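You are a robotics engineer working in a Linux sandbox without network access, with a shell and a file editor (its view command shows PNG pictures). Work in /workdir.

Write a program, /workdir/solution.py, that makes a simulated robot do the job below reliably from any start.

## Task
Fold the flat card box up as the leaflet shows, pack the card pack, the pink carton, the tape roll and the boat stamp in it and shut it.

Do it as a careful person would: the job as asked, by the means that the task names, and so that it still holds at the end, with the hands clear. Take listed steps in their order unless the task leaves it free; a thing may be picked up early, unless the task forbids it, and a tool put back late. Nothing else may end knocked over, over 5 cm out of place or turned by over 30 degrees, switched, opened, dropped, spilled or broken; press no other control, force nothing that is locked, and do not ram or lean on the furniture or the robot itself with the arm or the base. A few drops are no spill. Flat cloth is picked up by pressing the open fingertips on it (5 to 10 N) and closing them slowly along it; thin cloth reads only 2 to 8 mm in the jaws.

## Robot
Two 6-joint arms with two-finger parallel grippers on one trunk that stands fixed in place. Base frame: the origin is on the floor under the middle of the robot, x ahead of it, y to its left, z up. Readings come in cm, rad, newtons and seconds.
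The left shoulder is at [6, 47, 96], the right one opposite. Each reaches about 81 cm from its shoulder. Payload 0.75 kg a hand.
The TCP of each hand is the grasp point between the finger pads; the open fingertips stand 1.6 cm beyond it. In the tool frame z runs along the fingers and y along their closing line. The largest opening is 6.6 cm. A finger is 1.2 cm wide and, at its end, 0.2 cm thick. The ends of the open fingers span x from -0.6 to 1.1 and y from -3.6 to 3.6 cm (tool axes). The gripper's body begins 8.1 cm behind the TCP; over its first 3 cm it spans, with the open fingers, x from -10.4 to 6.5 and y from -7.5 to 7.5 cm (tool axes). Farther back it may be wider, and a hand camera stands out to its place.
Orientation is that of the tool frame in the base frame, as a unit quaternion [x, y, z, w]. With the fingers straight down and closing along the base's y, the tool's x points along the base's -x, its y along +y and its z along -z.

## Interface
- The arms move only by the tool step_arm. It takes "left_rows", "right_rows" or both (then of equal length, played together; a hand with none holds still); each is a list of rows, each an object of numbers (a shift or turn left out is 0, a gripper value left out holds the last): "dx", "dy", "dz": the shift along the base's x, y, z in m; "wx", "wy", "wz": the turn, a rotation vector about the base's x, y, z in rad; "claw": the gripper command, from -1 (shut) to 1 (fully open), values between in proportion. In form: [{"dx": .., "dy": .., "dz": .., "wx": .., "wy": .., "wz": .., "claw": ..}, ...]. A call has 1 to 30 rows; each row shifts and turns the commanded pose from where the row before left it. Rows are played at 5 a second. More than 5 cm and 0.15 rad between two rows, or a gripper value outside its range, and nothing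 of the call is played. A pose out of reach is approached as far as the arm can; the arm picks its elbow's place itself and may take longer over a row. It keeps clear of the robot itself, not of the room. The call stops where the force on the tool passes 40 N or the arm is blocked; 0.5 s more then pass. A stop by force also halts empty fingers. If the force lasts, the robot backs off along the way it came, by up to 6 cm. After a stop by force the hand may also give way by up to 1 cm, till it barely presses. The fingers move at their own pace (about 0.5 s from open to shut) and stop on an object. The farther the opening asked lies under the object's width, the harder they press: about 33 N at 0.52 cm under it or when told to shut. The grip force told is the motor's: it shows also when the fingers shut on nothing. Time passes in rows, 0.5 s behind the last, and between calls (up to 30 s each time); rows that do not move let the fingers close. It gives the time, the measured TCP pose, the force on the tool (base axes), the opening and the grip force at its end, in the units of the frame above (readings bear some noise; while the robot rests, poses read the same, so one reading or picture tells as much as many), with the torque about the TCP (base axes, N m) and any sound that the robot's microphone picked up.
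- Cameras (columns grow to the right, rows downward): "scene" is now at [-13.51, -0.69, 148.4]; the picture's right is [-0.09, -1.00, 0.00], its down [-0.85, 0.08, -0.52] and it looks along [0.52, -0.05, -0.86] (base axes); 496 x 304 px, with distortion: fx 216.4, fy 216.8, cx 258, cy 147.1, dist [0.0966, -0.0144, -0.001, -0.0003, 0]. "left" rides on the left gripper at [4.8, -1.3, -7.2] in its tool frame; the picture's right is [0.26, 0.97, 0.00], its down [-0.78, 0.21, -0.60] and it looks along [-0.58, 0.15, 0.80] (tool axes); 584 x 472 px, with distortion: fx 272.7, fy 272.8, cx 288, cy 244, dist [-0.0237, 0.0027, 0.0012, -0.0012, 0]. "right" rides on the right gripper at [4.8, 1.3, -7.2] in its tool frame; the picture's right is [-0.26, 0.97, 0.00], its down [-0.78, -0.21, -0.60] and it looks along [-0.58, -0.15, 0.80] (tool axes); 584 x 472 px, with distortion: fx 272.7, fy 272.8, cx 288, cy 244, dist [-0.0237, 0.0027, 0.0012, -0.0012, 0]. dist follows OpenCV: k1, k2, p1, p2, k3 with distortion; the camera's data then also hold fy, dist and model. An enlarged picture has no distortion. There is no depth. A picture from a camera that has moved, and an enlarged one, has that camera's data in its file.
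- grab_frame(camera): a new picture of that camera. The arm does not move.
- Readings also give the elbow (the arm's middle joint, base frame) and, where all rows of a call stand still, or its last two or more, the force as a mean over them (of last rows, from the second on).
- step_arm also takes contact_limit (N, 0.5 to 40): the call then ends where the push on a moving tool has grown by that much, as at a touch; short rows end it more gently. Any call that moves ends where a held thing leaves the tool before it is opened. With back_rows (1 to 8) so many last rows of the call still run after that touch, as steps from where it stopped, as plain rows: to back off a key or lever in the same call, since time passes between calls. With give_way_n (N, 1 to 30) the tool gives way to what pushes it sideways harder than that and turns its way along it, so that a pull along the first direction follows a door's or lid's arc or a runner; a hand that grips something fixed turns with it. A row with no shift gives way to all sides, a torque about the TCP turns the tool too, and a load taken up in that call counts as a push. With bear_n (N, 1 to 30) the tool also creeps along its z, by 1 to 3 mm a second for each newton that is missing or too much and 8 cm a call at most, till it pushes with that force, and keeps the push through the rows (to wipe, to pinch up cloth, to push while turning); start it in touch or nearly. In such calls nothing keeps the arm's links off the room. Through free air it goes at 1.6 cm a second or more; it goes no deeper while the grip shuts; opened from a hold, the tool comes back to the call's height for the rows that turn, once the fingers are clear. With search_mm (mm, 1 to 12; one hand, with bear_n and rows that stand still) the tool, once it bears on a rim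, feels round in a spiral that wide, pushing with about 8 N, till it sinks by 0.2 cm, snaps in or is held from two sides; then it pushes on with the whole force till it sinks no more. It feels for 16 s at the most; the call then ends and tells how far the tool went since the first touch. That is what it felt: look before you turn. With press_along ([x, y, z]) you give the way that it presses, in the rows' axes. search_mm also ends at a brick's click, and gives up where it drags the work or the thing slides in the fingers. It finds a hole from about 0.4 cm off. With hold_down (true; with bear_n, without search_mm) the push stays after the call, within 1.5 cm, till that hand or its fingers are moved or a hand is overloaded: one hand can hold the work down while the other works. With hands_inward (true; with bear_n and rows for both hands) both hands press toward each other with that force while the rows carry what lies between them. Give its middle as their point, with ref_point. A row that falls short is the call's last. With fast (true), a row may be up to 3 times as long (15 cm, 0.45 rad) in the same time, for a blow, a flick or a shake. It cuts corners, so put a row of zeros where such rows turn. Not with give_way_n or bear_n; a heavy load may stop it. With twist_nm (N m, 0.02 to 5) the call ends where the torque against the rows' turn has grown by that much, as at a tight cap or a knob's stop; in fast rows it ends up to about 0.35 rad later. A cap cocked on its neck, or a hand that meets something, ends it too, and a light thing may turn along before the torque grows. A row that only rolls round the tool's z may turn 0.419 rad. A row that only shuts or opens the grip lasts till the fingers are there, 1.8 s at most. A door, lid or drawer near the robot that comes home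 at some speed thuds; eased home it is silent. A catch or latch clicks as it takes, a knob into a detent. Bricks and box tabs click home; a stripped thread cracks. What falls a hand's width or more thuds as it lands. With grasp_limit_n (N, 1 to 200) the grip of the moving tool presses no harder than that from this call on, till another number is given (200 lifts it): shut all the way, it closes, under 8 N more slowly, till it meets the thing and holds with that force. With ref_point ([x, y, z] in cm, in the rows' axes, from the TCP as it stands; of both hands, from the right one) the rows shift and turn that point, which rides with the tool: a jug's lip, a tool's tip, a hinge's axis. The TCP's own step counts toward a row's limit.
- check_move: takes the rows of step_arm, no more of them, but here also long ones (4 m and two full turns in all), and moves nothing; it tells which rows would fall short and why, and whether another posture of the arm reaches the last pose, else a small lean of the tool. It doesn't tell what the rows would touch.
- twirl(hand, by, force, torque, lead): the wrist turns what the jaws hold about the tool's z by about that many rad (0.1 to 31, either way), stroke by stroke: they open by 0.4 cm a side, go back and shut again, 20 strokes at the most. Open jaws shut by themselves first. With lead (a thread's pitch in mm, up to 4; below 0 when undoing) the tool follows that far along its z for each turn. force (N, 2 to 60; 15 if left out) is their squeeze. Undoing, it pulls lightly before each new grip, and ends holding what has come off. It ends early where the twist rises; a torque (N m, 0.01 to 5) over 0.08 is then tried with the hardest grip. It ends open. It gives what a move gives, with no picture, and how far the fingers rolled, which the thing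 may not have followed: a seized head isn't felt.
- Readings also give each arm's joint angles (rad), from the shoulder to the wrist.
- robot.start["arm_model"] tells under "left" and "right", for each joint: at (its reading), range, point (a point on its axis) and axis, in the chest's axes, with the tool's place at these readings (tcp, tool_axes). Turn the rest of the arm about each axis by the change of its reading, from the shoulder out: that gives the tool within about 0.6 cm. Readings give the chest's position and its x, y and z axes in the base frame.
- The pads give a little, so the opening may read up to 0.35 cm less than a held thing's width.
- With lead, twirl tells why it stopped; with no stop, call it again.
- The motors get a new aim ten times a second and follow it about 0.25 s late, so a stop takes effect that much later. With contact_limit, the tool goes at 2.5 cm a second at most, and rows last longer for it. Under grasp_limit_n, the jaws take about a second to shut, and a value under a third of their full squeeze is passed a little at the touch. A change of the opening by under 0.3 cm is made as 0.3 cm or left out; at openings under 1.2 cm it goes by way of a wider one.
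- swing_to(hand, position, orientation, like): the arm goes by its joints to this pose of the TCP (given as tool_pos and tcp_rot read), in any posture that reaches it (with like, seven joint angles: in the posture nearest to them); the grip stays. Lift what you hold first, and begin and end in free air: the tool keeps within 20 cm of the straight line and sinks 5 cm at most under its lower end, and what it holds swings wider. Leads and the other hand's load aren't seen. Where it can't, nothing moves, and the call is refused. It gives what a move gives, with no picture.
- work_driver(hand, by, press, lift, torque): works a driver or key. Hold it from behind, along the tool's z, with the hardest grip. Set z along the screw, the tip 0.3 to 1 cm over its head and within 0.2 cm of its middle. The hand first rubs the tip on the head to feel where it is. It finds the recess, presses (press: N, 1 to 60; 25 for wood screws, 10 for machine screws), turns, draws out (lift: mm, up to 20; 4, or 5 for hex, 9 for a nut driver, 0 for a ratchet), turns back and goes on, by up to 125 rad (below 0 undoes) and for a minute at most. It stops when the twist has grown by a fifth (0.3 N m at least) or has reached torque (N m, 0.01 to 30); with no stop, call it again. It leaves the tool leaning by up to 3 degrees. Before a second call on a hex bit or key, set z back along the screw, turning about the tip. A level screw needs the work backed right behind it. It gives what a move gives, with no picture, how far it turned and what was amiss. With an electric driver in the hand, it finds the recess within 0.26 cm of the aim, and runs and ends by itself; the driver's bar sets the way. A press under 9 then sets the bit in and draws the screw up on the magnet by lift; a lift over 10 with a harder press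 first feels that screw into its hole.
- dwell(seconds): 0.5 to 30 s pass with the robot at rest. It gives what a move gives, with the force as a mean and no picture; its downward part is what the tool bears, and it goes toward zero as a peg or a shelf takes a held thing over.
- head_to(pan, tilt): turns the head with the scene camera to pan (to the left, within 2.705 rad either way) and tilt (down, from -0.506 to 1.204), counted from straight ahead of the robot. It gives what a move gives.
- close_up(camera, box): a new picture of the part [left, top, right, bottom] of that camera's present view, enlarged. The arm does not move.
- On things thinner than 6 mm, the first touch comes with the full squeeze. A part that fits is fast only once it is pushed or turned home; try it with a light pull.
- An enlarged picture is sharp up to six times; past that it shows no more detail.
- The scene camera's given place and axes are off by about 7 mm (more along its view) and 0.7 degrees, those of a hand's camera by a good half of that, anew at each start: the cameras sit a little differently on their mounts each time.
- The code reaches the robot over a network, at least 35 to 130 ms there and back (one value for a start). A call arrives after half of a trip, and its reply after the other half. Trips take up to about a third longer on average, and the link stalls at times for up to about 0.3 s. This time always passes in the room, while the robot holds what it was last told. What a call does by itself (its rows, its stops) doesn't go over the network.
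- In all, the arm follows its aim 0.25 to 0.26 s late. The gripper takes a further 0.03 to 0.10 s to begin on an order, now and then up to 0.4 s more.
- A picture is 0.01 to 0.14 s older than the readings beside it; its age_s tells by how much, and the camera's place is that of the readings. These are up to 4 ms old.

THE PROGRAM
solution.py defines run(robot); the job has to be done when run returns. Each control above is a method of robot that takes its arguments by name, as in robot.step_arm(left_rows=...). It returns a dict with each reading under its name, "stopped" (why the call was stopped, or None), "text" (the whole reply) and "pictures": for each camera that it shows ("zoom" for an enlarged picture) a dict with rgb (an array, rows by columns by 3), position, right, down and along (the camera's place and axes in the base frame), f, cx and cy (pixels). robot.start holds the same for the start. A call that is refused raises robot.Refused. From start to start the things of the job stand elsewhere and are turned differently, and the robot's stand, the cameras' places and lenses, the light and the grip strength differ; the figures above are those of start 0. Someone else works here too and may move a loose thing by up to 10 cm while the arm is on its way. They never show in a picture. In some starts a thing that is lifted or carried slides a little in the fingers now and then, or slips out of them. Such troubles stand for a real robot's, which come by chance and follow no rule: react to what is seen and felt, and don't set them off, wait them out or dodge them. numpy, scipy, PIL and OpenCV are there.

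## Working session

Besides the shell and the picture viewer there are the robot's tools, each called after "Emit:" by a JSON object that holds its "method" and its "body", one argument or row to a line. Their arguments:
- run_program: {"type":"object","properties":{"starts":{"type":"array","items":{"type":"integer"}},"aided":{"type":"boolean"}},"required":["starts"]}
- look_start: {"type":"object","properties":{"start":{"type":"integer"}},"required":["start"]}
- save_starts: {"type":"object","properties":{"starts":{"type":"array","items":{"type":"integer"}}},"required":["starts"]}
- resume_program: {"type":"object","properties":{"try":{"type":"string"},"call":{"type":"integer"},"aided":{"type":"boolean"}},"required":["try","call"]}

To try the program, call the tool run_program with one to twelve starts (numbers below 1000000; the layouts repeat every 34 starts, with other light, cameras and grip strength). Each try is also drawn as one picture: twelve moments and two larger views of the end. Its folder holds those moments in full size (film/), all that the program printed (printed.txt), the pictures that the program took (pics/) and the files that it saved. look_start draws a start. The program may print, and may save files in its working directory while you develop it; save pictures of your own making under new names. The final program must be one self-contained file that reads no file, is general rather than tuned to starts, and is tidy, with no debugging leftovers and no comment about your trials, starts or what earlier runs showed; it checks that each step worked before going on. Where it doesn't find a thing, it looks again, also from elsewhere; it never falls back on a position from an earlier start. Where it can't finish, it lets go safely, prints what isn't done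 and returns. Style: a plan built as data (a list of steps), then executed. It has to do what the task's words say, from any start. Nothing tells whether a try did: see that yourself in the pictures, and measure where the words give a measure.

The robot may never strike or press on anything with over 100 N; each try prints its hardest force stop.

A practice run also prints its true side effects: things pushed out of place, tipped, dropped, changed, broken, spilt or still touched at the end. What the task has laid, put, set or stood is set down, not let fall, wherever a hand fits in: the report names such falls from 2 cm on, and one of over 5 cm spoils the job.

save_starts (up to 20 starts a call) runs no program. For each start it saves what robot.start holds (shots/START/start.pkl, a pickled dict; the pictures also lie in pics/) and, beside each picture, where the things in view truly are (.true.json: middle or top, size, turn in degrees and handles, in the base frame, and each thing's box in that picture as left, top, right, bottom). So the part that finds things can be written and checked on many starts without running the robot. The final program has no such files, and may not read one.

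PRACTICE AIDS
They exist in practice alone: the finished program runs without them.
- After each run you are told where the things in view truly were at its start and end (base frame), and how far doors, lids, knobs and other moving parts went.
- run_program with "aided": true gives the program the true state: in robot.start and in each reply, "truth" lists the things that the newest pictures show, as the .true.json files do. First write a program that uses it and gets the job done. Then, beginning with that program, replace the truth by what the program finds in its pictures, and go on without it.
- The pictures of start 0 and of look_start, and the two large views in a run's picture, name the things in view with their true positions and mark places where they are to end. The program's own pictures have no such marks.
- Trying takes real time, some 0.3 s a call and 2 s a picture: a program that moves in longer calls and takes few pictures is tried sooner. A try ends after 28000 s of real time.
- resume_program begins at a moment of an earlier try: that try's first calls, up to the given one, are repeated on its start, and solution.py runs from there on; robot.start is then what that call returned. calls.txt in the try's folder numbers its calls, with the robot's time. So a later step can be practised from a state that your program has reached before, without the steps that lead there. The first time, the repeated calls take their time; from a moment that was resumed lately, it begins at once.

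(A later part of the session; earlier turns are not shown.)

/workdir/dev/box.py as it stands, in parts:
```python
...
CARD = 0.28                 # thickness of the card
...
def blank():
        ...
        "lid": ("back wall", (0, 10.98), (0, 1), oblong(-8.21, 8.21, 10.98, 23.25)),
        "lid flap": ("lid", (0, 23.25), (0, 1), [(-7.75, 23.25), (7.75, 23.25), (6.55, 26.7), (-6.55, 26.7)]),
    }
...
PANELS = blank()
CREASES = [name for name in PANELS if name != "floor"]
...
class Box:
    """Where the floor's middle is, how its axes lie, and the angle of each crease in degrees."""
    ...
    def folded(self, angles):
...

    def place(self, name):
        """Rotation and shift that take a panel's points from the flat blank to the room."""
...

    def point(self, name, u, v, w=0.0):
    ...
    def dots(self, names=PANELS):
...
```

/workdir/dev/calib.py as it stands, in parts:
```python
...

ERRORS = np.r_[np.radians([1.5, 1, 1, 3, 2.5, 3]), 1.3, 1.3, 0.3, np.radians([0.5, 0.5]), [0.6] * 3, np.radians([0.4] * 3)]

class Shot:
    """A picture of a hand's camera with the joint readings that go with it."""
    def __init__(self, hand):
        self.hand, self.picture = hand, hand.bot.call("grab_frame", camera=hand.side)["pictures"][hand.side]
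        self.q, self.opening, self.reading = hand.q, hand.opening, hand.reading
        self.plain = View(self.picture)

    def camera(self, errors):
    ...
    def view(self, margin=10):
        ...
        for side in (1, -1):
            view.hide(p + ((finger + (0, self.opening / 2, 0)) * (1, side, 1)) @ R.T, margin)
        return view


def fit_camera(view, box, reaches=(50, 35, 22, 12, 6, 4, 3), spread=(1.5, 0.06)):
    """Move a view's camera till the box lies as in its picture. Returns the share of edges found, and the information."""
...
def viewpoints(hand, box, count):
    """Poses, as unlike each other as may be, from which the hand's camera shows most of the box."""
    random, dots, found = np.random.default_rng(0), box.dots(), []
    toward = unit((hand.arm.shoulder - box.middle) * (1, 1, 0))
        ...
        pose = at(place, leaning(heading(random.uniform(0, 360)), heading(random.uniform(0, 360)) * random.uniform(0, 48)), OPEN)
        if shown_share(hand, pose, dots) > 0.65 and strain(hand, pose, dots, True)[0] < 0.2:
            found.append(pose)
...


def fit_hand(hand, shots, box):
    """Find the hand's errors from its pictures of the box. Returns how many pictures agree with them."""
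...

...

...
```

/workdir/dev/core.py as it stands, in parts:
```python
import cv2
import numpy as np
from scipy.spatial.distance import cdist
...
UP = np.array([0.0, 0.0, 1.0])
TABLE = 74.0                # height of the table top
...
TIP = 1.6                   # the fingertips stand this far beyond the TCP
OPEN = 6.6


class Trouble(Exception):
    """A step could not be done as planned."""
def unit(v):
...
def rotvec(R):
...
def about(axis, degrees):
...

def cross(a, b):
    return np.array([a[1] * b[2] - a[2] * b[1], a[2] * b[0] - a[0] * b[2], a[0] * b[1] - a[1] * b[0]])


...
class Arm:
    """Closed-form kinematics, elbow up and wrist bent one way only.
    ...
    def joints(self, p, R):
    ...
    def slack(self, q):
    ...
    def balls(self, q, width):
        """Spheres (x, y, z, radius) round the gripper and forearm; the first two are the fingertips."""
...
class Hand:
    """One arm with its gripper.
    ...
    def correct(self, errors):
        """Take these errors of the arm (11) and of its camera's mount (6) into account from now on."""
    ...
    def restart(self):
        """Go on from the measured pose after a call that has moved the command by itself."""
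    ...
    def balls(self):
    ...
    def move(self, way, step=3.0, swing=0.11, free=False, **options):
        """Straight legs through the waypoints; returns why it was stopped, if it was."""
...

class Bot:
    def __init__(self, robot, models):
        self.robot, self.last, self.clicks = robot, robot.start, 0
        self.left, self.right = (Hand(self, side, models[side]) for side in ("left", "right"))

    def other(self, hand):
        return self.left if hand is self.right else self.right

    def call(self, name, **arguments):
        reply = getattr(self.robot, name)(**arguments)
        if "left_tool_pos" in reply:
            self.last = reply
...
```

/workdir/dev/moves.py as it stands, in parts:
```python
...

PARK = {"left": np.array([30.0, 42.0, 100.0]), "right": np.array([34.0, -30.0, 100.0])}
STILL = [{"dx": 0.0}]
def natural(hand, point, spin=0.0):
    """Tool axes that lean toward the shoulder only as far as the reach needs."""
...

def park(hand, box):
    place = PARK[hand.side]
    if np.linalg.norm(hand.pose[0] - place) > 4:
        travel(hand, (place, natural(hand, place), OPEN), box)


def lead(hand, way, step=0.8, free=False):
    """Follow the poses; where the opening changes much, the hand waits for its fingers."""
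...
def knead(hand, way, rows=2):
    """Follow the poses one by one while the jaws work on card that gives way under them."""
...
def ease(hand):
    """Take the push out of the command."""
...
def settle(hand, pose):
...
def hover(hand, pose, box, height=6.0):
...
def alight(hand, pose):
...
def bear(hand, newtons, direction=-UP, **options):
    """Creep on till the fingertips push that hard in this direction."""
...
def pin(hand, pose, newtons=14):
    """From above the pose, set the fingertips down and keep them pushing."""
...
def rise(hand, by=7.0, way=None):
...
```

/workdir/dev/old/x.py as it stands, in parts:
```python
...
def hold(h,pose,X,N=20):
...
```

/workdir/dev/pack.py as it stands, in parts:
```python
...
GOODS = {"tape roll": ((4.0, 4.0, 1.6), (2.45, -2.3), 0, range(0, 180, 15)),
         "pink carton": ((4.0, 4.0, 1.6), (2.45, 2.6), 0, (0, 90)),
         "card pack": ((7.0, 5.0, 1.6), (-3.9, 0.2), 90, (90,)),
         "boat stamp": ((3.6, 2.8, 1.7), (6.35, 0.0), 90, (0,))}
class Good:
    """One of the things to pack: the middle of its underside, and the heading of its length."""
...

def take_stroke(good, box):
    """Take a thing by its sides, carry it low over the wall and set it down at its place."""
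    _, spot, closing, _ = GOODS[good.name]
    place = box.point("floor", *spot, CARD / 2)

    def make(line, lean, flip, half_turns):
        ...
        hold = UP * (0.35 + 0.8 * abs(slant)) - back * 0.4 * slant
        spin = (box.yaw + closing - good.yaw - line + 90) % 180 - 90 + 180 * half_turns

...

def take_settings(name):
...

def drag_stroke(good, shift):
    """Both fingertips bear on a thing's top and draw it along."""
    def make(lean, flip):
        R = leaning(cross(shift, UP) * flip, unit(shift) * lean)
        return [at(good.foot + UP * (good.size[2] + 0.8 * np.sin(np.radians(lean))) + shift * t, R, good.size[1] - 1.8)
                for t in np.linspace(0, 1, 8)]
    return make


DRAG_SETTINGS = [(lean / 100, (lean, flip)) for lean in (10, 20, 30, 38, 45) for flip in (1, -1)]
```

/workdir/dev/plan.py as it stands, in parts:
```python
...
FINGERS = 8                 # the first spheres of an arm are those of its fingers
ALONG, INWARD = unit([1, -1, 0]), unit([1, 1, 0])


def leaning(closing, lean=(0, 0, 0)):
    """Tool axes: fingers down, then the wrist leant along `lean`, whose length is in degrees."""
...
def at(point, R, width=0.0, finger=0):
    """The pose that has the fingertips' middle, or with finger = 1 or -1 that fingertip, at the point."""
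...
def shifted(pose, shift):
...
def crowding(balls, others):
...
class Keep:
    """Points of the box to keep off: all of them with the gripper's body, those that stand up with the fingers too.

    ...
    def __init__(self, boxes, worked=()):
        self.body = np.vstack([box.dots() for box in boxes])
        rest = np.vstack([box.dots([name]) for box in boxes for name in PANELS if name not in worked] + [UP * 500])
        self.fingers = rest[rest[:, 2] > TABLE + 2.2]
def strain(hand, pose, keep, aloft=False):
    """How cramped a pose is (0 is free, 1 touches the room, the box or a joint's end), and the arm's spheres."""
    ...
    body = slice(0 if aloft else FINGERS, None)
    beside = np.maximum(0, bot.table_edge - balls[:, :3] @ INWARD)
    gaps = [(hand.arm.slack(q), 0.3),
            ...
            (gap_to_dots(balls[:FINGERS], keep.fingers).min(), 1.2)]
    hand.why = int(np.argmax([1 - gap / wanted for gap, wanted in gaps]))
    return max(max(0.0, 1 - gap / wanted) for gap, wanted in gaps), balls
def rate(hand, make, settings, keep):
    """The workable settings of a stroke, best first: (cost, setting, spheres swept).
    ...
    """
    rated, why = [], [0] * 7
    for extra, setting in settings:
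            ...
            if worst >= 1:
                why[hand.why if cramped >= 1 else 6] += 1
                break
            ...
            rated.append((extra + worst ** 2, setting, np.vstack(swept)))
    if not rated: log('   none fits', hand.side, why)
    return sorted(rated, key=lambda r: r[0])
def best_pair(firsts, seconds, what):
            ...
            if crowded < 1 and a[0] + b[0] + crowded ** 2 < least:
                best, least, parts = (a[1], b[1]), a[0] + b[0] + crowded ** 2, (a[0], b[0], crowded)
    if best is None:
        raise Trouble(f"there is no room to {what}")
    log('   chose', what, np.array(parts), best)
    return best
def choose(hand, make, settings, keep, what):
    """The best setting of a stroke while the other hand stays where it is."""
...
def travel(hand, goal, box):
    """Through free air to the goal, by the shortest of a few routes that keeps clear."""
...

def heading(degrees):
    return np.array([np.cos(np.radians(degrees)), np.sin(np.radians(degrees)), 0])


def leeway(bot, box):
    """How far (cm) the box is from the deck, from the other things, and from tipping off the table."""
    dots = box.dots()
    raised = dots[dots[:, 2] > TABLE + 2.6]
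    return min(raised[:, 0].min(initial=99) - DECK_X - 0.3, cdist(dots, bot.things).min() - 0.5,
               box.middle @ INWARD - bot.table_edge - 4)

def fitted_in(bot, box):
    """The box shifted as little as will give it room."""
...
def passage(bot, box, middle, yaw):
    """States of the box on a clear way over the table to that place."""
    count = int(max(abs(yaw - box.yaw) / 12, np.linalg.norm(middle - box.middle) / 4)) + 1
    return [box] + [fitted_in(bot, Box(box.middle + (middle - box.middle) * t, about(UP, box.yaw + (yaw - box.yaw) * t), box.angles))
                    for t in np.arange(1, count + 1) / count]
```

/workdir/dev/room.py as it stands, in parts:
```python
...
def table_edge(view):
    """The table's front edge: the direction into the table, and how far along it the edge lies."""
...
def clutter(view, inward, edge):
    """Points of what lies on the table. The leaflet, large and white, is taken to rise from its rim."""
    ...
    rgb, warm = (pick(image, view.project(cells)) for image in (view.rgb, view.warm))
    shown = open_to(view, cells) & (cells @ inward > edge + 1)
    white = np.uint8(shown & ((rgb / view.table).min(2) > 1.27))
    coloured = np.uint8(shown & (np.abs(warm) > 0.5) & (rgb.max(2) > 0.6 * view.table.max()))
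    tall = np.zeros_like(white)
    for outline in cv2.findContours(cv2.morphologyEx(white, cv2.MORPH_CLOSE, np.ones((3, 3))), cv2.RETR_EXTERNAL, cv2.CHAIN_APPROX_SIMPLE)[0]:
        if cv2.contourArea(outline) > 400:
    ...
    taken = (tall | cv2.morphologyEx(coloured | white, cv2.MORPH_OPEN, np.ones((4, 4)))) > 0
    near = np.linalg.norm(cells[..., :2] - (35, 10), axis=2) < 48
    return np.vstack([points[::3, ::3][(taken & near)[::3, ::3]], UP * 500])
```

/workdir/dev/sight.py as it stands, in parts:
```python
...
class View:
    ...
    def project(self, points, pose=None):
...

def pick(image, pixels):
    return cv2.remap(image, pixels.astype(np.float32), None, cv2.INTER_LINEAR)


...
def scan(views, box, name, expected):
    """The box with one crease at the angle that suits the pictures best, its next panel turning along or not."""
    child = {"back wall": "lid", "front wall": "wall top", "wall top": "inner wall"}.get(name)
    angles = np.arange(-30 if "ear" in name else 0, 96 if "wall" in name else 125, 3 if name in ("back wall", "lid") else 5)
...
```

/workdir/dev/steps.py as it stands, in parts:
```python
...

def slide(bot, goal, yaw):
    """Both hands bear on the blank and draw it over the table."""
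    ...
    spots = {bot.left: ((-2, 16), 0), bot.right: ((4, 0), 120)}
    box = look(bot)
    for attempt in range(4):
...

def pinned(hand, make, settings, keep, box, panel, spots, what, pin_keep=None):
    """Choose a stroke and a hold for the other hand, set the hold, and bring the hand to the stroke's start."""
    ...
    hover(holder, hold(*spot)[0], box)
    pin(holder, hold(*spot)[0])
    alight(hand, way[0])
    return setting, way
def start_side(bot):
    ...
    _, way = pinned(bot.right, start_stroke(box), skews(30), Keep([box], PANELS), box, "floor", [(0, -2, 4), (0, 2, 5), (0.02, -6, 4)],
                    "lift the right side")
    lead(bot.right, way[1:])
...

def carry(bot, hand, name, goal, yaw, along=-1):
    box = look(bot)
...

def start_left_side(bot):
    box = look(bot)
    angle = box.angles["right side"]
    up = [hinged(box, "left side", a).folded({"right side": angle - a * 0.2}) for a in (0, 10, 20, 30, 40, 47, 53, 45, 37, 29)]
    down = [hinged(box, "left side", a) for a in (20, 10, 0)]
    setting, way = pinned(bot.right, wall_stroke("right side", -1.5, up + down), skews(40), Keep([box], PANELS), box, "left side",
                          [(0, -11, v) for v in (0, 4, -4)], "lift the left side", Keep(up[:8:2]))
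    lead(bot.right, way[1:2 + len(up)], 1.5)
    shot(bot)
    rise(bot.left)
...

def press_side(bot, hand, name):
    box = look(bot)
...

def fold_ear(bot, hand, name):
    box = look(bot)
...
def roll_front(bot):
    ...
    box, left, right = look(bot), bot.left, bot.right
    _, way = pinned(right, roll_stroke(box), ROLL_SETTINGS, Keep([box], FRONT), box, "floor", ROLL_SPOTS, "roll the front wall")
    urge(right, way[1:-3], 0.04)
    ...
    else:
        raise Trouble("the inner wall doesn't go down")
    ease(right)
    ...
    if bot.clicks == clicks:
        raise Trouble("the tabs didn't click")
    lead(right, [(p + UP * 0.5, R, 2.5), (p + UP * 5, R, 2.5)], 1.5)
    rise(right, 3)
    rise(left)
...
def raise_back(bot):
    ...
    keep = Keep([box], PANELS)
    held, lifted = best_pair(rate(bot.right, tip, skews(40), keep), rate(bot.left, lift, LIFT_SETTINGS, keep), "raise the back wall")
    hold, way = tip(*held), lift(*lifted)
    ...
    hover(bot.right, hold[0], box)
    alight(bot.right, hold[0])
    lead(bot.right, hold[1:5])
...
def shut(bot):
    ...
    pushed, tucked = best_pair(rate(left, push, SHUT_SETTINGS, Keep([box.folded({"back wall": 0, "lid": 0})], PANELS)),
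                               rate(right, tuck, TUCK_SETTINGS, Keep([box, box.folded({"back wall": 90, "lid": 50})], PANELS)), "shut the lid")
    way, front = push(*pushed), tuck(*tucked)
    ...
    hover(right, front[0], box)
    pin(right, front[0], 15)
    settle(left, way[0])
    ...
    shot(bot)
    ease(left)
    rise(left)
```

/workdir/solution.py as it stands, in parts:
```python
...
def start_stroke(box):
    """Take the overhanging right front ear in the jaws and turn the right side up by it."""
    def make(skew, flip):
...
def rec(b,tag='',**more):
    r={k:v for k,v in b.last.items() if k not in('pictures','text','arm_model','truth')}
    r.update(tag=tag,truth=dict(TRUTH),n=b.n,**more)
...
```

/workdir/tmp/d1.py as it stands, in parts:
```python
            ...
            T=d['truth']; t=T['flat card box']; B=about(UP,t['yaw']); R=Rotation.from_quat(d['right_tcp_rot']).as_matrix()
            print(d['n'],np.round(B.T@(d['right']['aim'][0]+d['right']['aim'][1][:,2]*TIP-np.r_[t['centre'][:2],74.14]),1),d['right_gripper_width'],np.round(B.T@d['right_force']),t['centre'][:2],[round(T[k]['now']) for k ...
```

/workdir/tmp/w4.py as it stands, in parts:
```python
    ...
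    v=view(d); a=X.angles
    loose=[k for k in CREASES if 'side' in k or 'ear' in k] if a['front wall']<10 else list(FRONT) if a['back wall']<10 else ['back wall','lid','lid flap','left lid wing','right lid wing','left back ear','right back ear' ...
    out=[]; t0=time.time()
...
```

```bash
cd /workdir; mkdir -p dev/old/v1; cp dev/*.py dev/old/v1/
python3 - <<'E'
import re
def sub(path,*pairs):
    s=open(path).read()
    for a,b in pairs:
        assert a in s,(path,a)
        s=s.replace(a,b)
    open(path,'w').write(s)

sub('dev/core.py',('''class Bot:
    def __init__(self, robot, models):
        self.robot, self.last, self.clicks = robot, robot.start, 0
        self.left, self.right = (Hand(self, side, models[side]) for side in ("left", "right"))
''','''class Bot:
    """The robot, and what it has found out about the room."""

    def __init__(self, robot, models):
        self.robot, self.last, self.clicks = robot, robot.start, 0
        self.hands = self.left, self.right = [Hand(self, side, models[side]) for side in ("left", "right")]
        self.wide, self.scene_shift, self.scene_turn = None, np.zeros(3), np.eye(3)
        self.inward, self.edge, self.things = UP, 0.0, NOWHERE
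        self.box = self.board = self.board_home = None
        self.locked, self.packed = False, set()
'''),('OPEN = 6.6\n','OPEN = 6.6\nNOWHERE = np.array([[0.0, 0.0, 500.0]])\n'),
('''def cross(a, b):''','''def heading(degrees):
    return np.array([np.cos(np.radians(degrees)), np.sin(np.radians(degrees)), 0])


def wrapped(degrees, period=360):
    return (degrees + period / 2) % period - period / 2


def cross(a, b):'''))

sub('dev/plan.py',('ALONG, INWARD = unit([1, -1, 0]), unit([1, 1, 0])\n',''),
('''        self.body = np.vstack([box.dots() for box in boxes])
        rest = np.vstack([box.dots([name]) for box in boxes for name in PANELS if name not in worked] + [UP * 500])''',
'''        self.body = np.vstack([box.dots() for box in boxes if box] + [NOWHERE])
        rest = np.vstack([box.dots([name]) for box in boxes if box for name in PANELS if name not in worked] + [NOWHERE])'''),
('bot.table_edge - balls[:, :3] @ INWARD','bot.edge - balls[:, :3] @ bot.inward'),
('''def heading(degrees):
    return np.array([np.cos(np.radians(degrees)), np.sin(np.radians(degrees)), 0])


''',''),
('''cdist(dots, bot.things).min() - 0.5,
               box.middle @ INWARD - bot.table_edge - 4)''','''cdist(dots[:, :2], bot.things[:, :2]).min() - 0.8,
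               box.middle @ bot.inward - bot.edge - 4)'''),
('''    count = int(max(abs(yaw - box.yaw) / 12, np.linalg.norm(middle - box.middle) / 4)) + 1
    return [box] + [fitted_in(bot, Box(box.middle + (middle - box.middle) * t, about(UP, box.yaw + (yaw - box.yaw) * t), box.angles))
                    for t in np.arange(1, count + 1) / count]''','''    spin = wrapped(yaw - box.yaw)
    count = int(max(abs(spin) / 12, np.linalg.norm(middle - box.middle) / 4)) + 1
    return [box] + [fitted_in(bot, box.moved(box.middle + (middle - box.middle) * t, box.yaw + spin * t))
                    for t in np.arange(1, count + 1) / count]'''),
("hand.why = int(np.argmax([1 - gap / wanted for gap, wanted in gaps]))","hand.why = int(np.argmax([1 - gap / wanted for gap, wanted in gaps]))  # dbg"),
("rated, why = [], [0] * 7","rated = []\n    why = [0] * 7  # dbg"),
("why[hand.why if cramped >= 1 else 6] += 1","why[hand.why if cramped >= 1 else 6] += 1  # dbg"),
("if not rated: log('   none fits', hand.side, why)","if not rated: log('   none fits', hand.side, why)  # dbg"),
("best, least, parts = (a[1], b[1]), a[0] + b[0] + crowded ** 2, (a[0], b[0], crowded)","best, least = (a[1], b[1]), a[0] + b[0] + crowded ** 2\n                parts = (a[0], b[0], crowded)  # dbg"),
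("log('   chose', what, np.array(parts), best)","log('   chose', what, np.array(parts), best)  # dbg"))

sub('dev/box.py',('''    def place(self, name):''','''    def moved(self, middle, yaw):
        return Box(middle, about(UP, yaw), self.angles)

    def place(self, name):'''))

sub('dev/sight.py',('''

def pick(image''','''
    def hide_spheres(self, spheres):
        depths = (spheres[:, :3] - self.position) @ self.axes[:, 2]
        for pixel, radius, depth in zip(self.project(spheres[:, :3]), spheres[:, 3], depths):
            if depth > 2 * radius:
                cv2.circle(self.clear, tuple(map(int, pixel)), int((1.1 * radius + 0.4) * self.f / depth), 0, -1)


def pick(image'''))

sub('dev/room.py',('''    shown = open_to(view, cells) & (cells @ inward > edge + 1)
    white = np.uint8(shown & ((rgb / view.table).min(2) > 1.27))
    coloured = np.uint8(shown & (np.abs(warm) > 0.5) & (rgb.max(2) > 0.6 * view.table.max()))''',
'''    shown = open_to(view, cells) & (cells @ inward > edge + 1)
    near = np.linalg.norm(cells[..., :2] - (35, 10), axis=2) < 48
    table = np.percentile(rgb[shown & near & (np.abs(warm) < 0.3)], 60, axis=0)
    white = np.uint8(shown & ((rgb / table).min(2) > 1.3))
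    coloured = np.uint8(shown & (np.abs(warm) > 0.5) & (rgb.max(2) > 0.6 * table.max()))'''),
('''    near = np.linalg.norm(cells[..., :2] - (35, 10), axis=2) < 48
    return np.vstack([points[::3, ::3][(taken & near)[::3, ::3]], UP * 500])''','''    return np.vstack([points[::3, ::3][(taken & near)[::3, ::3]], NOWHERE])'''))

s=open('dev/calib.py').read()
s=s.replace("1.3, 1.3, 0.3, np.radians([0.5, 0.5])","0.25, 0.25, 0.25, np.radians([0.5, 0.5])")
s=s.replace("random, dots, found = np.random.default_rng(0), box.dots(), []","random, dots, keep, found = np.random.default_rng(0), box.dots(), Keep([box]), []")
s=s.replace("strain(hand, pose, dots, True)","strain(hand, pose, keep, True)")
s=s.replace('''            view.hide(p + ((finger + (0, self.opening / 2, 0)) * (1, side, 1)) @ R.T, margin)
''','''            view.hide(p + ((finger + (0, self.opening / 2, 0)) * (1, side, 1)) @ R.T, margin)
        view.hide_spheres(self.other)
''').replace("self.q, self.opening, self.reading = hand.q, hand.opening, hand.reading","self.q, self.opening, self.reading, self.other = hand.q, hand.opening, hand.reading, hand.bot.other(hand).balls")
a=s.index('def fit_hand')
s=s[:a]+'''def resect(shot, box, rough):
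    """A shot's view with the camera put where the picture of the box says it is, and that pose's weight."""
    view = shot.view(25 if rough else 10)
    if rough:
        seen = search_box(view, box, 7, range(-12, 13, 2))
        F = box.axes @ seen.axes.T
        view.position, view.axes = box.middle + F @ (view.position - seen.middle), F @ view.axes
    share, information = fit_camera(view, box, (35, 22, 12, 6, 4, 3) if rough else (12, 6, 4, 3))
    scatter = np.linalg.inv(information) + np.diag(np.repeat((0.05, 0.002), 3) ** 2)
    return share, view, np.linalg.cholesky(np.linalg.inv(scatter)).T


def fit_hands(hands, shots, box):
    """Find both hands' errors and the box's true place from their pictures of it.

    Returns the box, and the least number of one hand's pictures that agree with the result.
    """
    size = len(ERRORS)
    for rough in (True, False, False):
        fits = [(shot, view, whiten) for shot in shots for share, view, whiten in [resect(shot, box, rough)] if share > 0.55]
        if len(fits) < 6:
            return box, 0

        def misses(x):
            F, rows = about(UP, x[-1]), []
            for shot, view, whiten in fits:
                position, axes = shot.camera(x[hands.index(shot.hand) * size:][:size])
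                seen = box.middle + (x[-3], x[-2], 0) + F @ (view.position - box.middle)
                rows.append(whiten @ np.r_[position - seen, rotvec(axes @ (F @ view.axes).T)])
            return np.concatenate(rows)

        x = np.concatenate([hand.errors for hand in hands] + [np.zeros(3)])
        for noise in (50, 10, 3):
            x, _ = solve(misses, x, np.diag(np.r_[ERRORS, ERRORS, 3, 3, 3] ** -2), noise ** 2, noise, 2)
        agreeing = [shot.hand for (shot, _, _), miss in zip(fits, np.abs(misses(x)).reshape(-1, 6)) if miss.max() < 4]
        log('   calib', len(fits), len(agreeing), x[-3:])  # dbg
        for k, hand in enumerate(hands):
            hand.correct(x[k * size:][:size])
        box = box.moved(box.middle + (x[-3], x[-2], 0), box.yaw + x[-1])
    return box, min(agreeing.count(hand) for hand in hands)
'''
open('dev/calib.py','w').write(s)

sub('dev/moves.py',('''PARK = {"left": np.array([30.0, 42.0, 100.0]), "right": np.array([34.0, -30.0, 100.0])}''',
'''PARK = {"left": np.array([29.0, 37.0, 96.0]), "right": np.array([28.0, -33.0, 96.0])}
WORK = np.array([35.0, 5.0, TABLE])      # the middle of the place where both hands reach'''),
('''def park(hand, box):
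    place = PARK[hand.side]
    if np.linalg.norm(hand.pose[0] - place) > 4:
        travel(hand, (place, natural(hand, place), OPEN), box)
''','''def park(bot):
    """Both hands go out of the scene camera's way and turn their own cameras to the work, the higher one first."""
    for hand in sorted(bot.hands, key=lambda hand: -hand.pose[0][2]):
        place = PARK[hand.side]
        away = unit((place - WORK) * (1, 1, 0))
        if np.linalg.norm(hand.pose[0] - place) > 3:
            travel(hand, (place, leaning(cross(away, UP), away * 36), OPEN), bot.box)
'''))
s=open('dev/moves.py').read()
s+='''

def draw(bot, ways, newtons):
    """The hands bear on what lies under them and draw it over the table along their ways."""
    for hand, way in ways.items():
        alight(hand, shifted(way[0], UP * 0.6))

    def play(rows):
        count = max(map(len, rows.values()))
        rows = {hand.side + "_rows": part + STILL * (count - len(part)) for hand, part in rows.items()}
        stopped = bot.call("step_arm", **rows, bear_n=newtons, press_along=[0, 0, -1])["stopped"]
        for hand in ways:
            hand.restart()
        if stopped:
            raise Trouble("the hands were stopped")

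    play(dict.fromkeys(ways, STILL * 8))
    offs = {hand: hand.pose[0] - way[0][0] for hand, way in ways.items()}
    for first in (1, -1):
        play({hand: hand.rows([shifted(pose, offs[hand]) for pose in way[first:]]) for hand, way in ways.items()})
    for hand in ways:
        rise(hand)


def let_go(bot):
    """Whatever the hands are at: open them a little and draw them up and back, gripping ones first."""
    for hand in sorted(bot.hands, key=lambda hand: -hand.opening):
        p, R = hand.pose
        if p[2] < TABLE + 21:
            ease(hand)
            width, way = min(OPEN, hand.opening + 3), unit(UP - 2 * R[:, 2])
            for pose in [(p, R, width)] * 2 + [(p + way * d, R, width) for d in (1, 4, 8)]:
                with suppress(Trouble):
                    hand.move([pose, pose], 1.5)
'''
open('dev/moves.py','w').write(s)
sub('dev/core.py',('import cv2\n','from collections import namedtuple\nfrom contextlib import suppress\n\nimport cv2\n'))
E
cat > dev/looks.py <<'E'


# ---------------------------------------------------------------- looking

HEAD_POSES = [(0.12, 0.97), (0.5, 0.9), (-0.3, 0.9), (0.12, 0.7)]
SEEN = 0.58                 # a fit of the box counts from this agreement on


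def scene(bot, points=None, margin=0.0):
    """The scene camera's view with the arms left out; enlarged, if points are given, to these and a margin (cm)."""
    if points is None:
        picture = bot.call("grab_frame", camera="scene")["pictures"]["scene"]
    else:
        pixels, size = bot.wide.project(points), np.array(bot.wide.clear.shape[::-1])
        margin *= bot.wide.f / np.linalg.norm(points.mean(0) - bot.wide.position)
        corners = np.clip(pixels.min(0) - margin, 0, size - 30), np.clip(pixels.max(0) + margin, 30, size)
        picture = bot.call("close_up", camera="scene", box=[int(c) for c in np.concatenate(corners)])["pictures"]["zoom"]
    view = View(picture)
    view.position, view.axes = view.position + bot.scene_shift, bot.scene_turn @ view.axes
    for hand in bot.hands:
        view.hide_spheres(hand.balls)
    if points is None:
        bot.wide = view
    return view


def hide_box(view, box):
    for name in PANELS:
        R, t = box.place(name)
        view.hide(PANELS[name][3] @ R.T + t, int(1.2 * view.f / np.linalg.norm(box.middle - view.position)) + 1)
    return view


def note_room(bot):
    """Note the table's edge and all that is not the box."""
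    view = hide_box(scene(bot), bot.box)
    if not bot.board_home:
        bot.inward, bot.edge = table_edge(view)
    bot.things = clutter(view, bot.inward, bot.edge)


def find_blank(bot):
    for pan, tilt in HEAD_POSES:
        bot.call("head_to", pan=pan, tilt=tilt)
        bot.scene_shift, bot.scene_turn = np.zeros(3), np.eye(3)
        box = search_box(scene(bot), Box(WORK + UP * CARD / 2, np.eye(3)), 30, range(0, 360, 4))
        view = scene(bot, box.dots(), 5)
        box = refine([view], box, (), (12, 8, 5, 3, 3))
        log('   blank', box.middle, box.yaw, agreement([view], box))  # dbg
        if agreement([view], box) > 0.45:
            return box
    raise Trouble("the flat box is nowhere to be seen")


def survey(bot):
    """Find the blank, and learn from pictures of it how the arms and the cameras truly stand."""
    park(bot)
    first = bot.box = find_blank(bot)
    note_room(bot)
    shots = []
    for hand in bot.hands:
        for pose in viewpoints(hand, first, 8):
            with suppress(Trouble):
                travel(hand, pose, first)
                shots.append(Shot(hand))
        park(bot)
    view = scene(bot, first.dots(), 5)
    box, agreeing = fit_hands(bot.hands, shots, first)
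    keep_data('shots', [(s.hand.side, s.picture, s.reading, s.opening, s.other) for s in shots], first)  # dbg
    if agreeing < 5 or agreement([view], first) < 0.45:
        raise Trouble("the pictures of the flat box don't agree")
    position, axes = view.position, view.axes
    fit_camera(view, box, (30, 20, 12, 6, 4, 3, 3), (0.9, 0.015))
    if agreement([view], box) < SEEN:
        raise Trouble("the scene camera doesn't bear the hands' cameras out")
    bot.box, bot.scene_shift, bot.scene_turn = box, view.position - position, view.axes @ axes.T
    note_room(bot)
    bot.board_home = find_board(bot)


def views_of(bot, boxes, margin):
    return [scene(bot, np.vstack([box.dots() for box in boxes]), margin)] + [Shot(hand).view() for hand in bot.hands]


def look(bot, guesses, loose):
    """Find the box anew. The first guess is what is expected; the loose creases may have changed."""
    park(bot)
    for margin in (3, 8, 8):
        views = views_of(bot, guesses, margin)
        box = fit_box(views, guesses, loose)
        note_look(bot, views, guesses, loose, box)  # dbg
        if agreement(views, box) > SEEN and min(np.linalg.norm(box.middle - guess.middle) for guess in guesses) < margin:
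            bot.box = box
            return
        wide = scene(bot)
        guesses = [search_box(wide, guess, 22, range(-90, 91, 4)) for guess in guesses + [box]][:4]
    raise Trouble("the box is not to be made out")


def confirm(bot):
    """With the hands on their way: is the box still where it was seen?"""
    views = views_of(bot, [bot.box], 3)
    log('   confirm %.2f' % agreement(views, bot.box))  # dbg
    if agreement(views, bot.box) < 0.42:
        raise Trouble("the box has moved")


def find_board(bot):
    view = hide_box(scene(bot), bot.box)
    if bot.board:
        score, board = search_board(view, bot.board.foot, 22, bot.board.yaw + np.arange(-44, 45, 2))
    else:
        score, board = search_board(view, WORK + (15, -10, 0), 30, np.arange(0, 180, 2))
    log('   board %.2f' % score, board.foot, board.yaw)  # dbg
    if score < 0.2:
        raise Trouble("the board with the goods is not to be seen")
    bot.board = board
    return board


def find_good(bot, name):
    """Look for a thing on and about the board, then about the box, then from above with the hands' cameras."""
    park(bot)
    board, best = find_board(bot), (-np.inf,)
    for hand, around in [(None, board.foot), (None, bot.box.middle), (bot.right, board.foot), (bot.left, bot.box.middle)]:
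        if hand:
            above = np.r_[around[:2], TABLE + 20] + 8 * unit((hand.arm.shoulder - around) * (1, 1, 0))
            travel(hand, (above, natural(hand, above), OPEN), bot.box)
        view = Shot(hand).view() if hand else scene(bot, around[None], 23)
        best = max(best, search_good(view, name, around, 20, board), key=lambda found: found[0])
        note_good(bot, view, *best)  # dbg
        if best[0] > 0.78:
            return best[1]
    if best[0] < 0.6:
        raise Trouble(f"the {name} is nowhere to be seen")
    return best[1]
E
python3 - <<'E'
s=open('/workdir/dev/steps.py').read()
a=s.index('def slide'); b=s.index('def pinned')
s=s[:a]+'''def slide(bot, goal):
    """Both hands bear on the flat blank and draw it over the table."""
    box, ways = bot.box, {}
    states = [box.moved(box.middle + (goal.middle - box.middle) * t, box.yaw + wrapped(goal.yaw - box.yaw) * t) for t in np.linspace(0, 1, 15)]
    for hand, spot, spin in ((bot.left, (-2, 16), 0), (bot.right, (4, 0), 120)):
        ways[hand] = [at(point, natural(hand, point, spin)) for state in states for point in [state.point("floor", *spot, CARD / 2)]]
        hover(hand, ways[hand][0], box)
    confirm(bot)
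    draw(bot, ways, 6)


def carry(bot, goal):
    """One hand takes a raised wall and leads the box by it, all the way or as far as it can."""
    box = bot.box
    states, keep = passage(bot, box, goal.middle, goal.yaw), Keep([box], PANELS)
    walls = [name for name in ("right side", "left side") if box.angles[name] > 35]
    for count in (len(states), len(states) // 2 + 1, 2):
        options = [(cost + crowding(swept, bot.other(hand).balls), hand, make(*setting))
                   for hand in bot.hands for name in walls for make in [wall_stroke(name, -1, states[:count])]
                   for cost, setting, swept in rate(hand, make, skews(40), keep)[:1]]
        if options:
            break
    else:
        raise Trouble("there is no room to move the box")
    cost, hand, way = min(options, key=lambda option: option[0])
    log('   carry', hand.side, cost, count, len(states), [(round(o[0], 2), o[1].side) for o in options])  # dbg
    hover(hand, way[0], box)
    confirm(bot)
    alight(hand, way[0])
    lead(hand, way[1:3])
    if not 0.1 < hand.opening < 0.7:
        raise Trouble("the wall isn't in the jaws")
    lead(hand, way[3:])
    rise(hand)


'''+s[b:]
a=s.index("def carry(bot, hand"); b=s.index('def start_left_side')
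s=s[:a]+s[b:]
s=s.replace("look(bot)","bot.box")
s=s.replace('''    pin(holder, hold(*spot)[0])
    alight(hand, way[0])''','''    confirm(hand.bot)
    pin(holder, hold(*spot)[0])
    alight(hand, way[0])''')
s=s.replace('''    pin(holder, hold(*spot)[0])
    settle(hand, way[0])''','''    confirm(bot)
    pin(holder, hold(*spot)[0])
    settle(hand, way[0])''')
s=s.replace('''    alight(bot.right, hold[0])''','''    confirm(bot)
    alight(bot.right, hold[0])''')
s=s.replace('''    pin(right, front[0], 15)''','''    confirm(bot)
    pin(right, front[0], 12)''')
s=s.replace("shot(bot)","shot(bot)  # dbg")
for f in ('press_side','fold_ear','bend','crease'):
    a=s.index('def %s(bot, hand,'%f)
    s=s[:a]+s[a:].replace('def %s(bot, hand,'%f,'def %s(bot, side,'%f,1).replace("box = bot.box","box, hand = bot.box, getattr(bot, side)",1)
s=s.replace('''        raise Trouble("the tabs didn't click")
''','''        raise Trouble("the tabs didn't click")
    bot.locked = True
''')
s=s.replace('''    ease(left)
    rise(left)''','''    ease(left)
    rise(left)


LID_SPOTS = [(abs(u) / 30, u, 21.3) for u in (0, 3)]


def press_lid(bot):
    """The fingertips push the lid's front home."""
    box = bot.box.folded({"back wall": 90, "lid": 90})
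    press = pin_stroke(box, "lid")
    spot, = press(*choose(bot.right, press, pin_settings(LID_SPOTS), Keep([box], PANELS), "press the lid home"))
    spot = shifted((*spot[:2], 2.0), UP * CARD)
    hover(bot.right, spot, bot.box)
    confirm(bot)
    alight(bot.right, shifted(spot, UP * 2))
    bear(bot.right, 10)
    shot(bot)  # dbg
    rise(bot.right)


def drag(bot, hand, good, shift):
    make = drag_stroke(good, shift)
    way = make(*choose(hand, make, DRAG_SETTINGS, Keep([bot.box]), "draw the " + good.name))
    hover(hand, way[0], bot.box, 4)
    if good.name in GOODS and sighted(Shot(hand).view(), good)[0] < 0.5:
        raise Trouble(f"the {good.name} has moved")
    draw(bot, {hand: way}, 4)


def set_down(hand, pose):
    """Lower a held thing till it is at the pose or rests on something, and open the jaws."""
    held = (*pose[:2], 0.0)
    lead(hand, [shifted(held, UP * 2.4)], 2.0, True)
    settle(hand, shifted(held, UP * 2.2))
    for height in (1.5, 0.8, 0.3, -0.1):
        lead(hand, [shifted(held, UP * height)])
        if hand.pose[0][2] - hand.aim[0][2] > 0.5:
            break
    ease(hand)
    knead(hand, [(*hand.pose, pose[2])], 3)


def pack(bot, name):
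    """Put a thing at its place in the box; one that is out of easy reach is first drawn nearer."""
    box, keep = bot.box, Keep([bot.box], PANELS)
    for _ in range(3):
        good = find_good(bot, name)
        options = [(cost, hand, setting) for hand in bot.hands
                   for cost, setting, _ in rate(hand, take_stroke(good, box), take_settings(name), keep)[:1]]
        hand = min(bot.hands, key=lambda hand: np.linalg.norm(hand.arm.shoulder - good.foot))
        toward = (hand.arm.shoulder - good.foot) * (1, 1, 0)
        far = np.linalg.norm(toward) - 57.5
        log('   options', [(round(c, 2), h.side, s) for c, h, s in options], far)  # dbg
        if far < 2 or any(cost < 0.7 for cost, _, _ in options):
            break
        drag(bot, hand, good, unit(toward) * far)
    if not options:
        raise Trouble(f"there is no room to take the {name}")
    _, hand, setting = min(options, key=lambda option: option[0])
    travel(hand, take_stroke(good, box)(*setting)[0], box)
    score, good = sighted(Shot(hand).view(5), good)
    note_good(bot, None, score, good)  # dbg
    if score < 0.68:
        raise Trouble(f"the {name} has moved")
    way = take_stroke(good, box)(*setting)
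    alight(hand, way[1])
    knead(hand, [(*way[1][:2], 0.0)], 3)
    if abs(hand.opening - good.width(setting[0])) > 0.5:
        raise Trouble(f"the {name} isn't in the jaws")
    over = [(*pose[:2], 0.0) for pose in way[2:-2]]
    lead(hand, over, 2.0, True)
    try:
        confirm(bot)
    except Trouble:
        lead(hand, over[::-1], 2.0, True)
        set_down(hand, way[1])
        raise
    set_down(hand, way[-2])
    lead(hand, way[-1:], 1.5, True)
    score, good = sighted(Shot(hand).view(5), Good(name, box.point("floor", *GOODS[name][1], CARD / 2), good.yaw + spin_to_place(good, box, *setting)), 2.0)
    note_good(bot, None, score, good)  # dbg
    if score < 0.55:
        raise Trouble(f"the {name} isn't at its place")
    bot.packed.add(name)


def return_board(bot):
    """Push the board back if it came along with a thing that was drawn nearer."""
    park(bot)
    board = find_board(bot)
    if not board_is_home(bot):
        drag(bot, bot.right, board, bot.board_home.foot - board.foot)
        park(bot)
        find_board(bot)


def board_is_home(bot):
    return np.linalg.norm(bot.board.foot - bot.board_home.foot) < 2''')
open('/workdir/dev/steps.py','w').write(s)

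s=open('/workdir/dev/pack.py').read()
s=s.replace('''def take_stroke(good, box):
    """Take a thing by its sides, carry it low over the wall and set it down at its place."""
    _, spot, closing, _ = GOODS[good.name]
    place = box.point("floor", *spot, CARD / 2)
''','''def spin_to_place(good, box, line, lean, flip, half_turns):
    return wrapped(box.yaw + GOODS[good.name][2] - good.yaw - line, 180) + 180 * half_turns


def take_stroke(good, box):
    """Take a thing by its sides, carry it low over the wall and set it down at its place."""
    place = box.point("floor", *GOODS[good.name][1], CARD / 2)
''').replace("(box.yaw + closing - good.yaw - line + 90) % 180 - 90 + 180 * half_turns","spin_to_place(good, box, line, lean, flip, half_turns)")
a=s.index('def drag_stroke')
s=s[:a]+'''def drag_stroke(good, shift):
    """Both fingertips bear on a thing's top and draw it along."""
    def make(lean, flip):
        R = leaning(cross(shift, UP) * flip, unit(shift) * lean)
        top = good.foot + UP * (good.size[2] + 0.8 * abs(np.sin(np.radians(lean))))
        return [at(top + shift * t, R, min(OPEN, good.size[1] - 1.8)) for t in np.linspace(0, 1, 8)]
    return make


DRAG_SETTINGS = [(abs(lean) / 100, (lean, flip)) for lean in (-45, -38, -30, -20, -10, 10, 20, 30, 38, 45) for flip in (1, -1)]
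'''
open('/workdir/dev/pack.py','w').write(s)
E
cat > dev/main.py <<'E'


# ---------------------------------------------------------------- the plan

# Where the box stands for a step: its middle's distance from the table's edge and along it, and its yaw from the edge.
Station = namedtuple("Station", "inset along yaw play")
EAR_OVER_EDGE = Station(7.8, 19.0, -7, 1.0)
SIDES_ON_TABLE = Station(12.0, 19.5, -5, 2.0)
SQUARE = Station(14.1, 21.2, -5, 2.0)
ASKEW = Station(18.4, 17.0, 77, 2.0)
FRONT_OVER_EDGE = Station(10.5, 23.5, 23, 1.5)
FACING = Station(11.5, 23.3, 28, 2.5)

# `shapes` are the angles that a step may leave, the wanted ones first; `check` tells whether it has worked.
Step = namedtuple("Step", "what station action arguments shapes loose check")
SIDES, LID = ("right side", "left side"), ("back wall", "lid")
ROLLED = {"front wall": 89, "wall top": 82, "inner wall": 97, "right side": 89, "left side": 89, "right front ear": 89.5, "left front ear": 89.5}
SPRUNG = [dict(zip(FRONT, angles)) for angles in ((50, 45, 60), (48, 35, 8))]
SHUT = [dict(zip(LID + ("lid flap",), angles)) for angles in ((88, 89, 89), (77, 54, 70), (46, 45, 60))]


def reached(**least):
    return lambda bot: all(bot.box.angles[name.replace("_", " ")] > angle for name, angle in least.items())


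def folding(what, station, action, side, name, rest, least, loose, *more):
    return Step(f"{what} the {name}", station, action, (side, name, *more), [{name: rest}], loose + (name,), reached(**{name: least}))


def packing(name):
    return Step(f"pack the {name}", FACING, pack, (name,), [{}], (), lambda bot: name in bot.packed)


def lid_down(least):
    return lambda bot: bot.box.angles["back wall"] > 82 and bot.box.angles["back wall"] + bot.box.angles["lid"] > least


PLAN = [
    Step("lift the right side", EAR_OVER_EDGE, start_side, (), [{"right side": 50}], SIDES[:1], reached(right_side=35)),
    Step("lift the left side", SIDES_ON_TABLE, start_left_side, (), [{"left side": 25}], SIDES, reached(left_side=15)),
    folding("stand up", SQUARE, press_side, "right", "right side", 82, 72, SIDES),
    folding("stand up", SQUARE, press_side, "left", "left side", 82, 72, SIDES),
    folding("fold in", SQUARE, fold_ear, "right", "right front ear", 90, 72, SIDES),
    folding("fold in", SQUARE, fold_ear, "left", "left back ear", 90, 72, SIDES),
    folding("fold in", ASKEW, fold_ear, "right", "left front ear", 90, 72, SIDES),
    folding("fold in", ASKEW, fold_ear, "left", "right back ear", 90, 72, SIDES),
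    Step("roll the front wall and lock its tabs", FRONT_OVER_EDGE, roll_front, (), [ROLLED] + SPRUNG, FRONT,
         lambda bot: bot.locked and bot.box.angles["front wall"] > 80),
    Step("raise the back wall", FACING, raise_back, (), [{"back wall": 29, "lid": 19}], LID, reached(back_wall=18)),
    folding("bend", FACING, bend, "left", "left lid wing", 68, 50, LID, 130),
    folding("bend", FACING, bend, "left", "right lid wing", 68, 50, LID, 130),
    folding("crease", FACING, crease, "left", "left lid wing", 92, 82, LID),
    folding("crease", FACING, crease, "left", "right lid wing", 92, 82, LID),
    folding("bend", FACING, bend, "left", "lid flap", 58, 45, LID, 120),
    *map(packing, GOODS),
    Step("put the board back", None, return_board, (), [{}], (), board_is_home),
    Step("shut the lid", FACING, shut, (), SHUT, LID + ("lid flap",), lid_down(168)),
    Step("press the lid home", None, press_lid, (), [{"back wall": 90, "lid": 90}], LID, lid_down(177)),
]


def bring(bot, station):
    """Move the box to a station."""
    along = cross(bot.inward, UP)
    middle = bot.inward * (bot.edge + station.inset) + along * station.along + UP * (TABLE + CARD / 2)
    for _ in range(5):
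        box = bot.box
        goal = fitted_in(bot, box.moved(middle, np.degrees(np.arctan2(along[1], along[0])) + station.yaw))
        if max(np.linalg.norm(goal.middle - box.middle), abs(wrapped(goal.yaw - box.yaw)) / 4) < station.play:
            return
        log('  bring', goal.middle, goal.yaw)  # dbg
        attempt(bot, carry if max(box.angles[name] for name in SIDES) > 35 else slide, goal)
        look(bot, [goal, box], () if bot.locked else SIDES)
        note_room(bot)
    raise Trouble("the box can't be brought to where the hands can work on it")


def attempt(bot, action, *arguments):
    """Do something; if it goes wrong, get the hands clear and say what happened."""
    try:
        action(bot, *arguments)
    except (Trouble, bot.robot.Refused) as trouble:
        print(f"{action.__name__}: {trouble}")
        log('  TROUBLE', trouble)  # dbg
        let_go(bot)
        return False
    return True


def perform(bot, step, tries=4):
    for _ in range(tries):
        if step.check(bot):
            return
        log('STEP', step.what, bot.n)  # dbg
        if step.station:
            bring(bot, step.station)
        attempt(bot, step.action, *step.arguments)
        look(bot, [bot.box.folded(shape) for shape in step.shapes] + [bot.box] * any(step.shapes), step.loose)
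    if not step.check(bot):
        raise Trouble("it has failed again and again")


def run(robot):
    bot, left_to_do = Bot(robot, robot.start["arm_model"]), list(PLAN)
    try:
        if not any(attempt(bot, survey) for _ in range(3)):
            raise Trouble("the flat box can't be measured")
        while left_to_do:
            perform(bot, left_to_do[0])
            left_to_do.pop(0)
        print("The box is folded, packed and shut.")
    except (Trouble, robot.Refused) as trouble:
        let_go(bot)
        print(f"Stopped: {trouble}. Not done: " + "; ".join(step.what for step in left_to_do))
E
cat > dev/dbg.py <<'E'


import pickle, time, traceback
np.set_printoptions(precision=2, suppress=True, linewidth=200, legacy='1.25')
LOG=open('log.txt','w'); DATA=[]; TRUTH={}; FRESH=set(); T0=time.time(); VERBOSE=[0]
def log(*a): print(*a,file=LOG,flush=True)
def note(r):
    if r.get('truth'): FRESH.clear()
    for t in r.get('truth') or []: n=t['name'].replace('flat card box ',''); TRUTH[n]=t; FRESH.add(n)
_call=Bot.call; Bot.n=0
def call(self,name,**k):
    r=_call(self,name,**k); note(r); self.n+=1
    if r.get('stopped'): log('   STOP',self.n,r['stopped'][:90])
    for line in r.get('text','').split('\n'):
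        if 'heard' in line: log('   SOUND',self.n,line[:100])
    if name=='step_arm':
        DATA.append(dict(tag='move',n=self.n,truth=dict(TRUTH),stop=r.get('stopped'),hands={h.side:dict(aim=h.aim,pose=h.pose,w=h.opening,grip=h.grip,force=h.force) for h in self.hands if h.side+'_rows' in k},box=self.box and (self.box.middle,self.box.axes,self.box.angles)))
    return r
Bot.call=call
SHORT={k:''.join(w[0] for w in k.split()) for k in CREASES}; SHORT['lid']='lid'; SHORT['lid flap']='flap'
def pack_view(v): return dict(rgb=v.rgb.astype(np.uint8),clear=v.clear.copy(),f=v.f,centre=v.centre,position=v.position,axes=v.axes)
def keep_data(tag,data,box): DATA.append(dict(tag=tag,data=data,box=(box.middle,box.axes,box.angles),truth=dict(TRUTH)))
def state(b):
    return dict(errors=[h.errors for h in b.hands],sag=[h.sag for h in b.hands],band=[h.band for h in b.hands],build=[h.build for h in b.hands],
        box=(b.box.middle,b.box.axes,b.box.angles),things=b.things,boards=[x and (x.foot,x.yaw) for x in (b.board,b.board_home)],
        plain={k:getattr(b,k) for k in ('scene_shift','scene_turn','inward','edge','locked')},packed=sorted(b.packed))
OFF=[None]
def note_look(b,views,guesses,loose,X):
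    DATA.append(dict(tag='look',n=b.n,views=[pack_view(v) for v in views],guesses=[(g.middle,g.axes,g.angles) for g in guesses],loose=loose,box=(X.middle,X.axes,X.angles),truth=dict(TRUTH)))
    T=TRUTH.get('flat card box'); e=''
    if T: e='err %s %.0f'%(np.round((X.middle-T['centre'])[:2],1),wrapped(X.yaw-T['yaw']))+(' TILT %s'%T['tilt'] if T['tilt']>1 else '')
    ang=' '.join('%s:%d'%(SHORT[k],round(X.angles[k]))+('(%d)'%round(TRUTH[k]['now']) if k in TRUTH and abs(TRUTH[k]['now']-X.angles[k])>3.5 else '') for k in CREASES if k in loose or (k in TRUTH and abs(TRUTH[k]['now']-X.angles[k])>8))
    log('  look',b.n,'%.2f'%agreement(views,X),np.round(X.middle[:2],1),'%.0f'%X.yaw,e,ang)
def note_good(b,view,score,g):
    T=TRUTH.get(g.name); e='err %s %.0f'%(np.round(g.foot+UP*g.size[2]/2-T['centre'],1),wrapped(g.yaw-T['yaw'],90)) if T else ''
    log('   good',b.n,g.name,'%.2f'%score,np.round(g.foot,1),round(g.yaw),e)
    if view: DATA.append(dict(tag='good',views=[pack_view(view)],truth=dict(TRUTH),name=g.name))
def shot(b):
    if VERBOSE[0]:
        v=scene(b,b.box.dots(),3); DATA.append(dict(tag='busy',n=b.n,views=[pack_view(v)],truth=dict(TRUTH)))
_perform=perform
def perform(b,step,*a):
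    DATA.append(dict(tag='state',n=b.n,step=PLAN.index(step),state=state(b))); _perform(b,step,*a)
_run=run
def resume(robot,S,first,last):
    b=Bot(robot,MODEL); note(robot.start)
    for h,e,s,d,u in zip(b.hands,S['errors'],S['sag'],S['band'],S['build']):
        h.build=(np.array(u[0]),np.array(u[1])); h.motors=Arm(*h.build); h.sag,h.band=np.array(s),np.array(d); h.correct(np.array(e)); h.restart()
    b.box=Box(*S['box']); b.things=np.array(S['things']); b.board,b.board_home=[x and Good('board',*x) for x in S['boards']]; b.packed=set(S['packed'])
    for k,v in S['plain'].items(): setattr(b,k,np.array(v) if isinstance(v,list) else v)
    scene(b)
    if 'job' in globals(): return job(b)
    for step in PLAN[first:last]: perform(b,step)
def run(robot):
    try:
        if 'RESUME' in globals(): resume(robot,*RESUME)
        else: _run(robot)
    except Exception: log(traceback.format_exc()[-900:])
    finally:
        log('end',round(time.time()-T0)); pickle.dump(DATA,open('data.pkl','wb'))
MODEL={"left": {"point": [[6.0, 47.0, -4.81], [6.0, 47.0, 0.0], [6.0, 47.0, 0.0], [18.39, 34.64, 25.08], [32.44, 20.62, 22.64], [39.47, 13.61, 21.42], [39.38, 13.74, 10.95]], "tcp": [39.31, 13.86, 1.45]}, "right": {"point": [[6.0, -47.0, -4.8], [6.0, -47.0, 0.0], [6.0, -47.0, 0.0], [4.34, -45.46, 30.5], [18.59, -58.69, 25.8], [25.71, -65.31, 23.46], [25.54, -65.18, 12.98]], "tcp": [25.38, -65.07, 3.49]}}
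E
cat > bx.sh <<'E'
cd /workdir; ./b.sh core box sight calib room pack spot plan fold moves looks steps main dbg "$@"
E
cat > lg.sh <<'E'
cat ${1:-$(/workdir/last.sh)}/log.txt | cut -c1-220
E
./bx.sh; python3 -m pyflakes solution.py 2>&1 | head; sed -n '/def in_air/,/def raise_back/p' dev/steps.py | head -5
cat > tmp/p1.py <<'E'
import os; os.chdir('/workdir/tmp'); exec(open('/workdir/solution.py').read())
class Rb: pass
r=Rb(); r.start=pickle.load(open('/workdir/shots/1/start.pkl','rb')); b=Bot(r,r.start['arm_model'])
for h in b.hands:
    place=PARK[h.side]; away=unit((place-WORK)*(1,1,0)); R=leaning(cross(away,UP),away*36); q=h.arm.joints(place,R); print(q,h.arm.slack(q),R[:,0],strain(h,(place,R,OPEN),Keep([]),True)[0])
    cam=place+R@(4.8,0,-7.2); d=unit(WORK+(0,5,0)-cam)@R; print(np.degrees(np.arctan2(-d[0],d[2])),d)
E
python3 tmp/p1.py
```

```text
python3.13: No module named pyflakes
def in_air(bot, hand, box, make, settings, keep, what, pin_keep=None):
    holder, hold = bot.other(hand), pin_stroke(box, "floor")
    setting, spot = best_pair(rate(hand, make, settings, keep), rate(holder, hold, pin_settings(FLOOR_SPOTS), pin_keep or Keep([box])), what)
    way = make(*setting)
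    travel(hand, backed(way[0], 2), box)
[ 0.07  1.76  2.24 -0.7   1.12  1.79] 0.6108050533043818 [-0.15  0.8  -0.59] 0.0
19.03753912334863 [-0.33  0.02  0.95]
[ 0.12  1.79  2.26  0.72  1.02 -1.63] 0.5858440865381103 [-0.15 -0.8  -0.59] 0.0
28.178116656799148 [-0.47  0.02  0.88]
```

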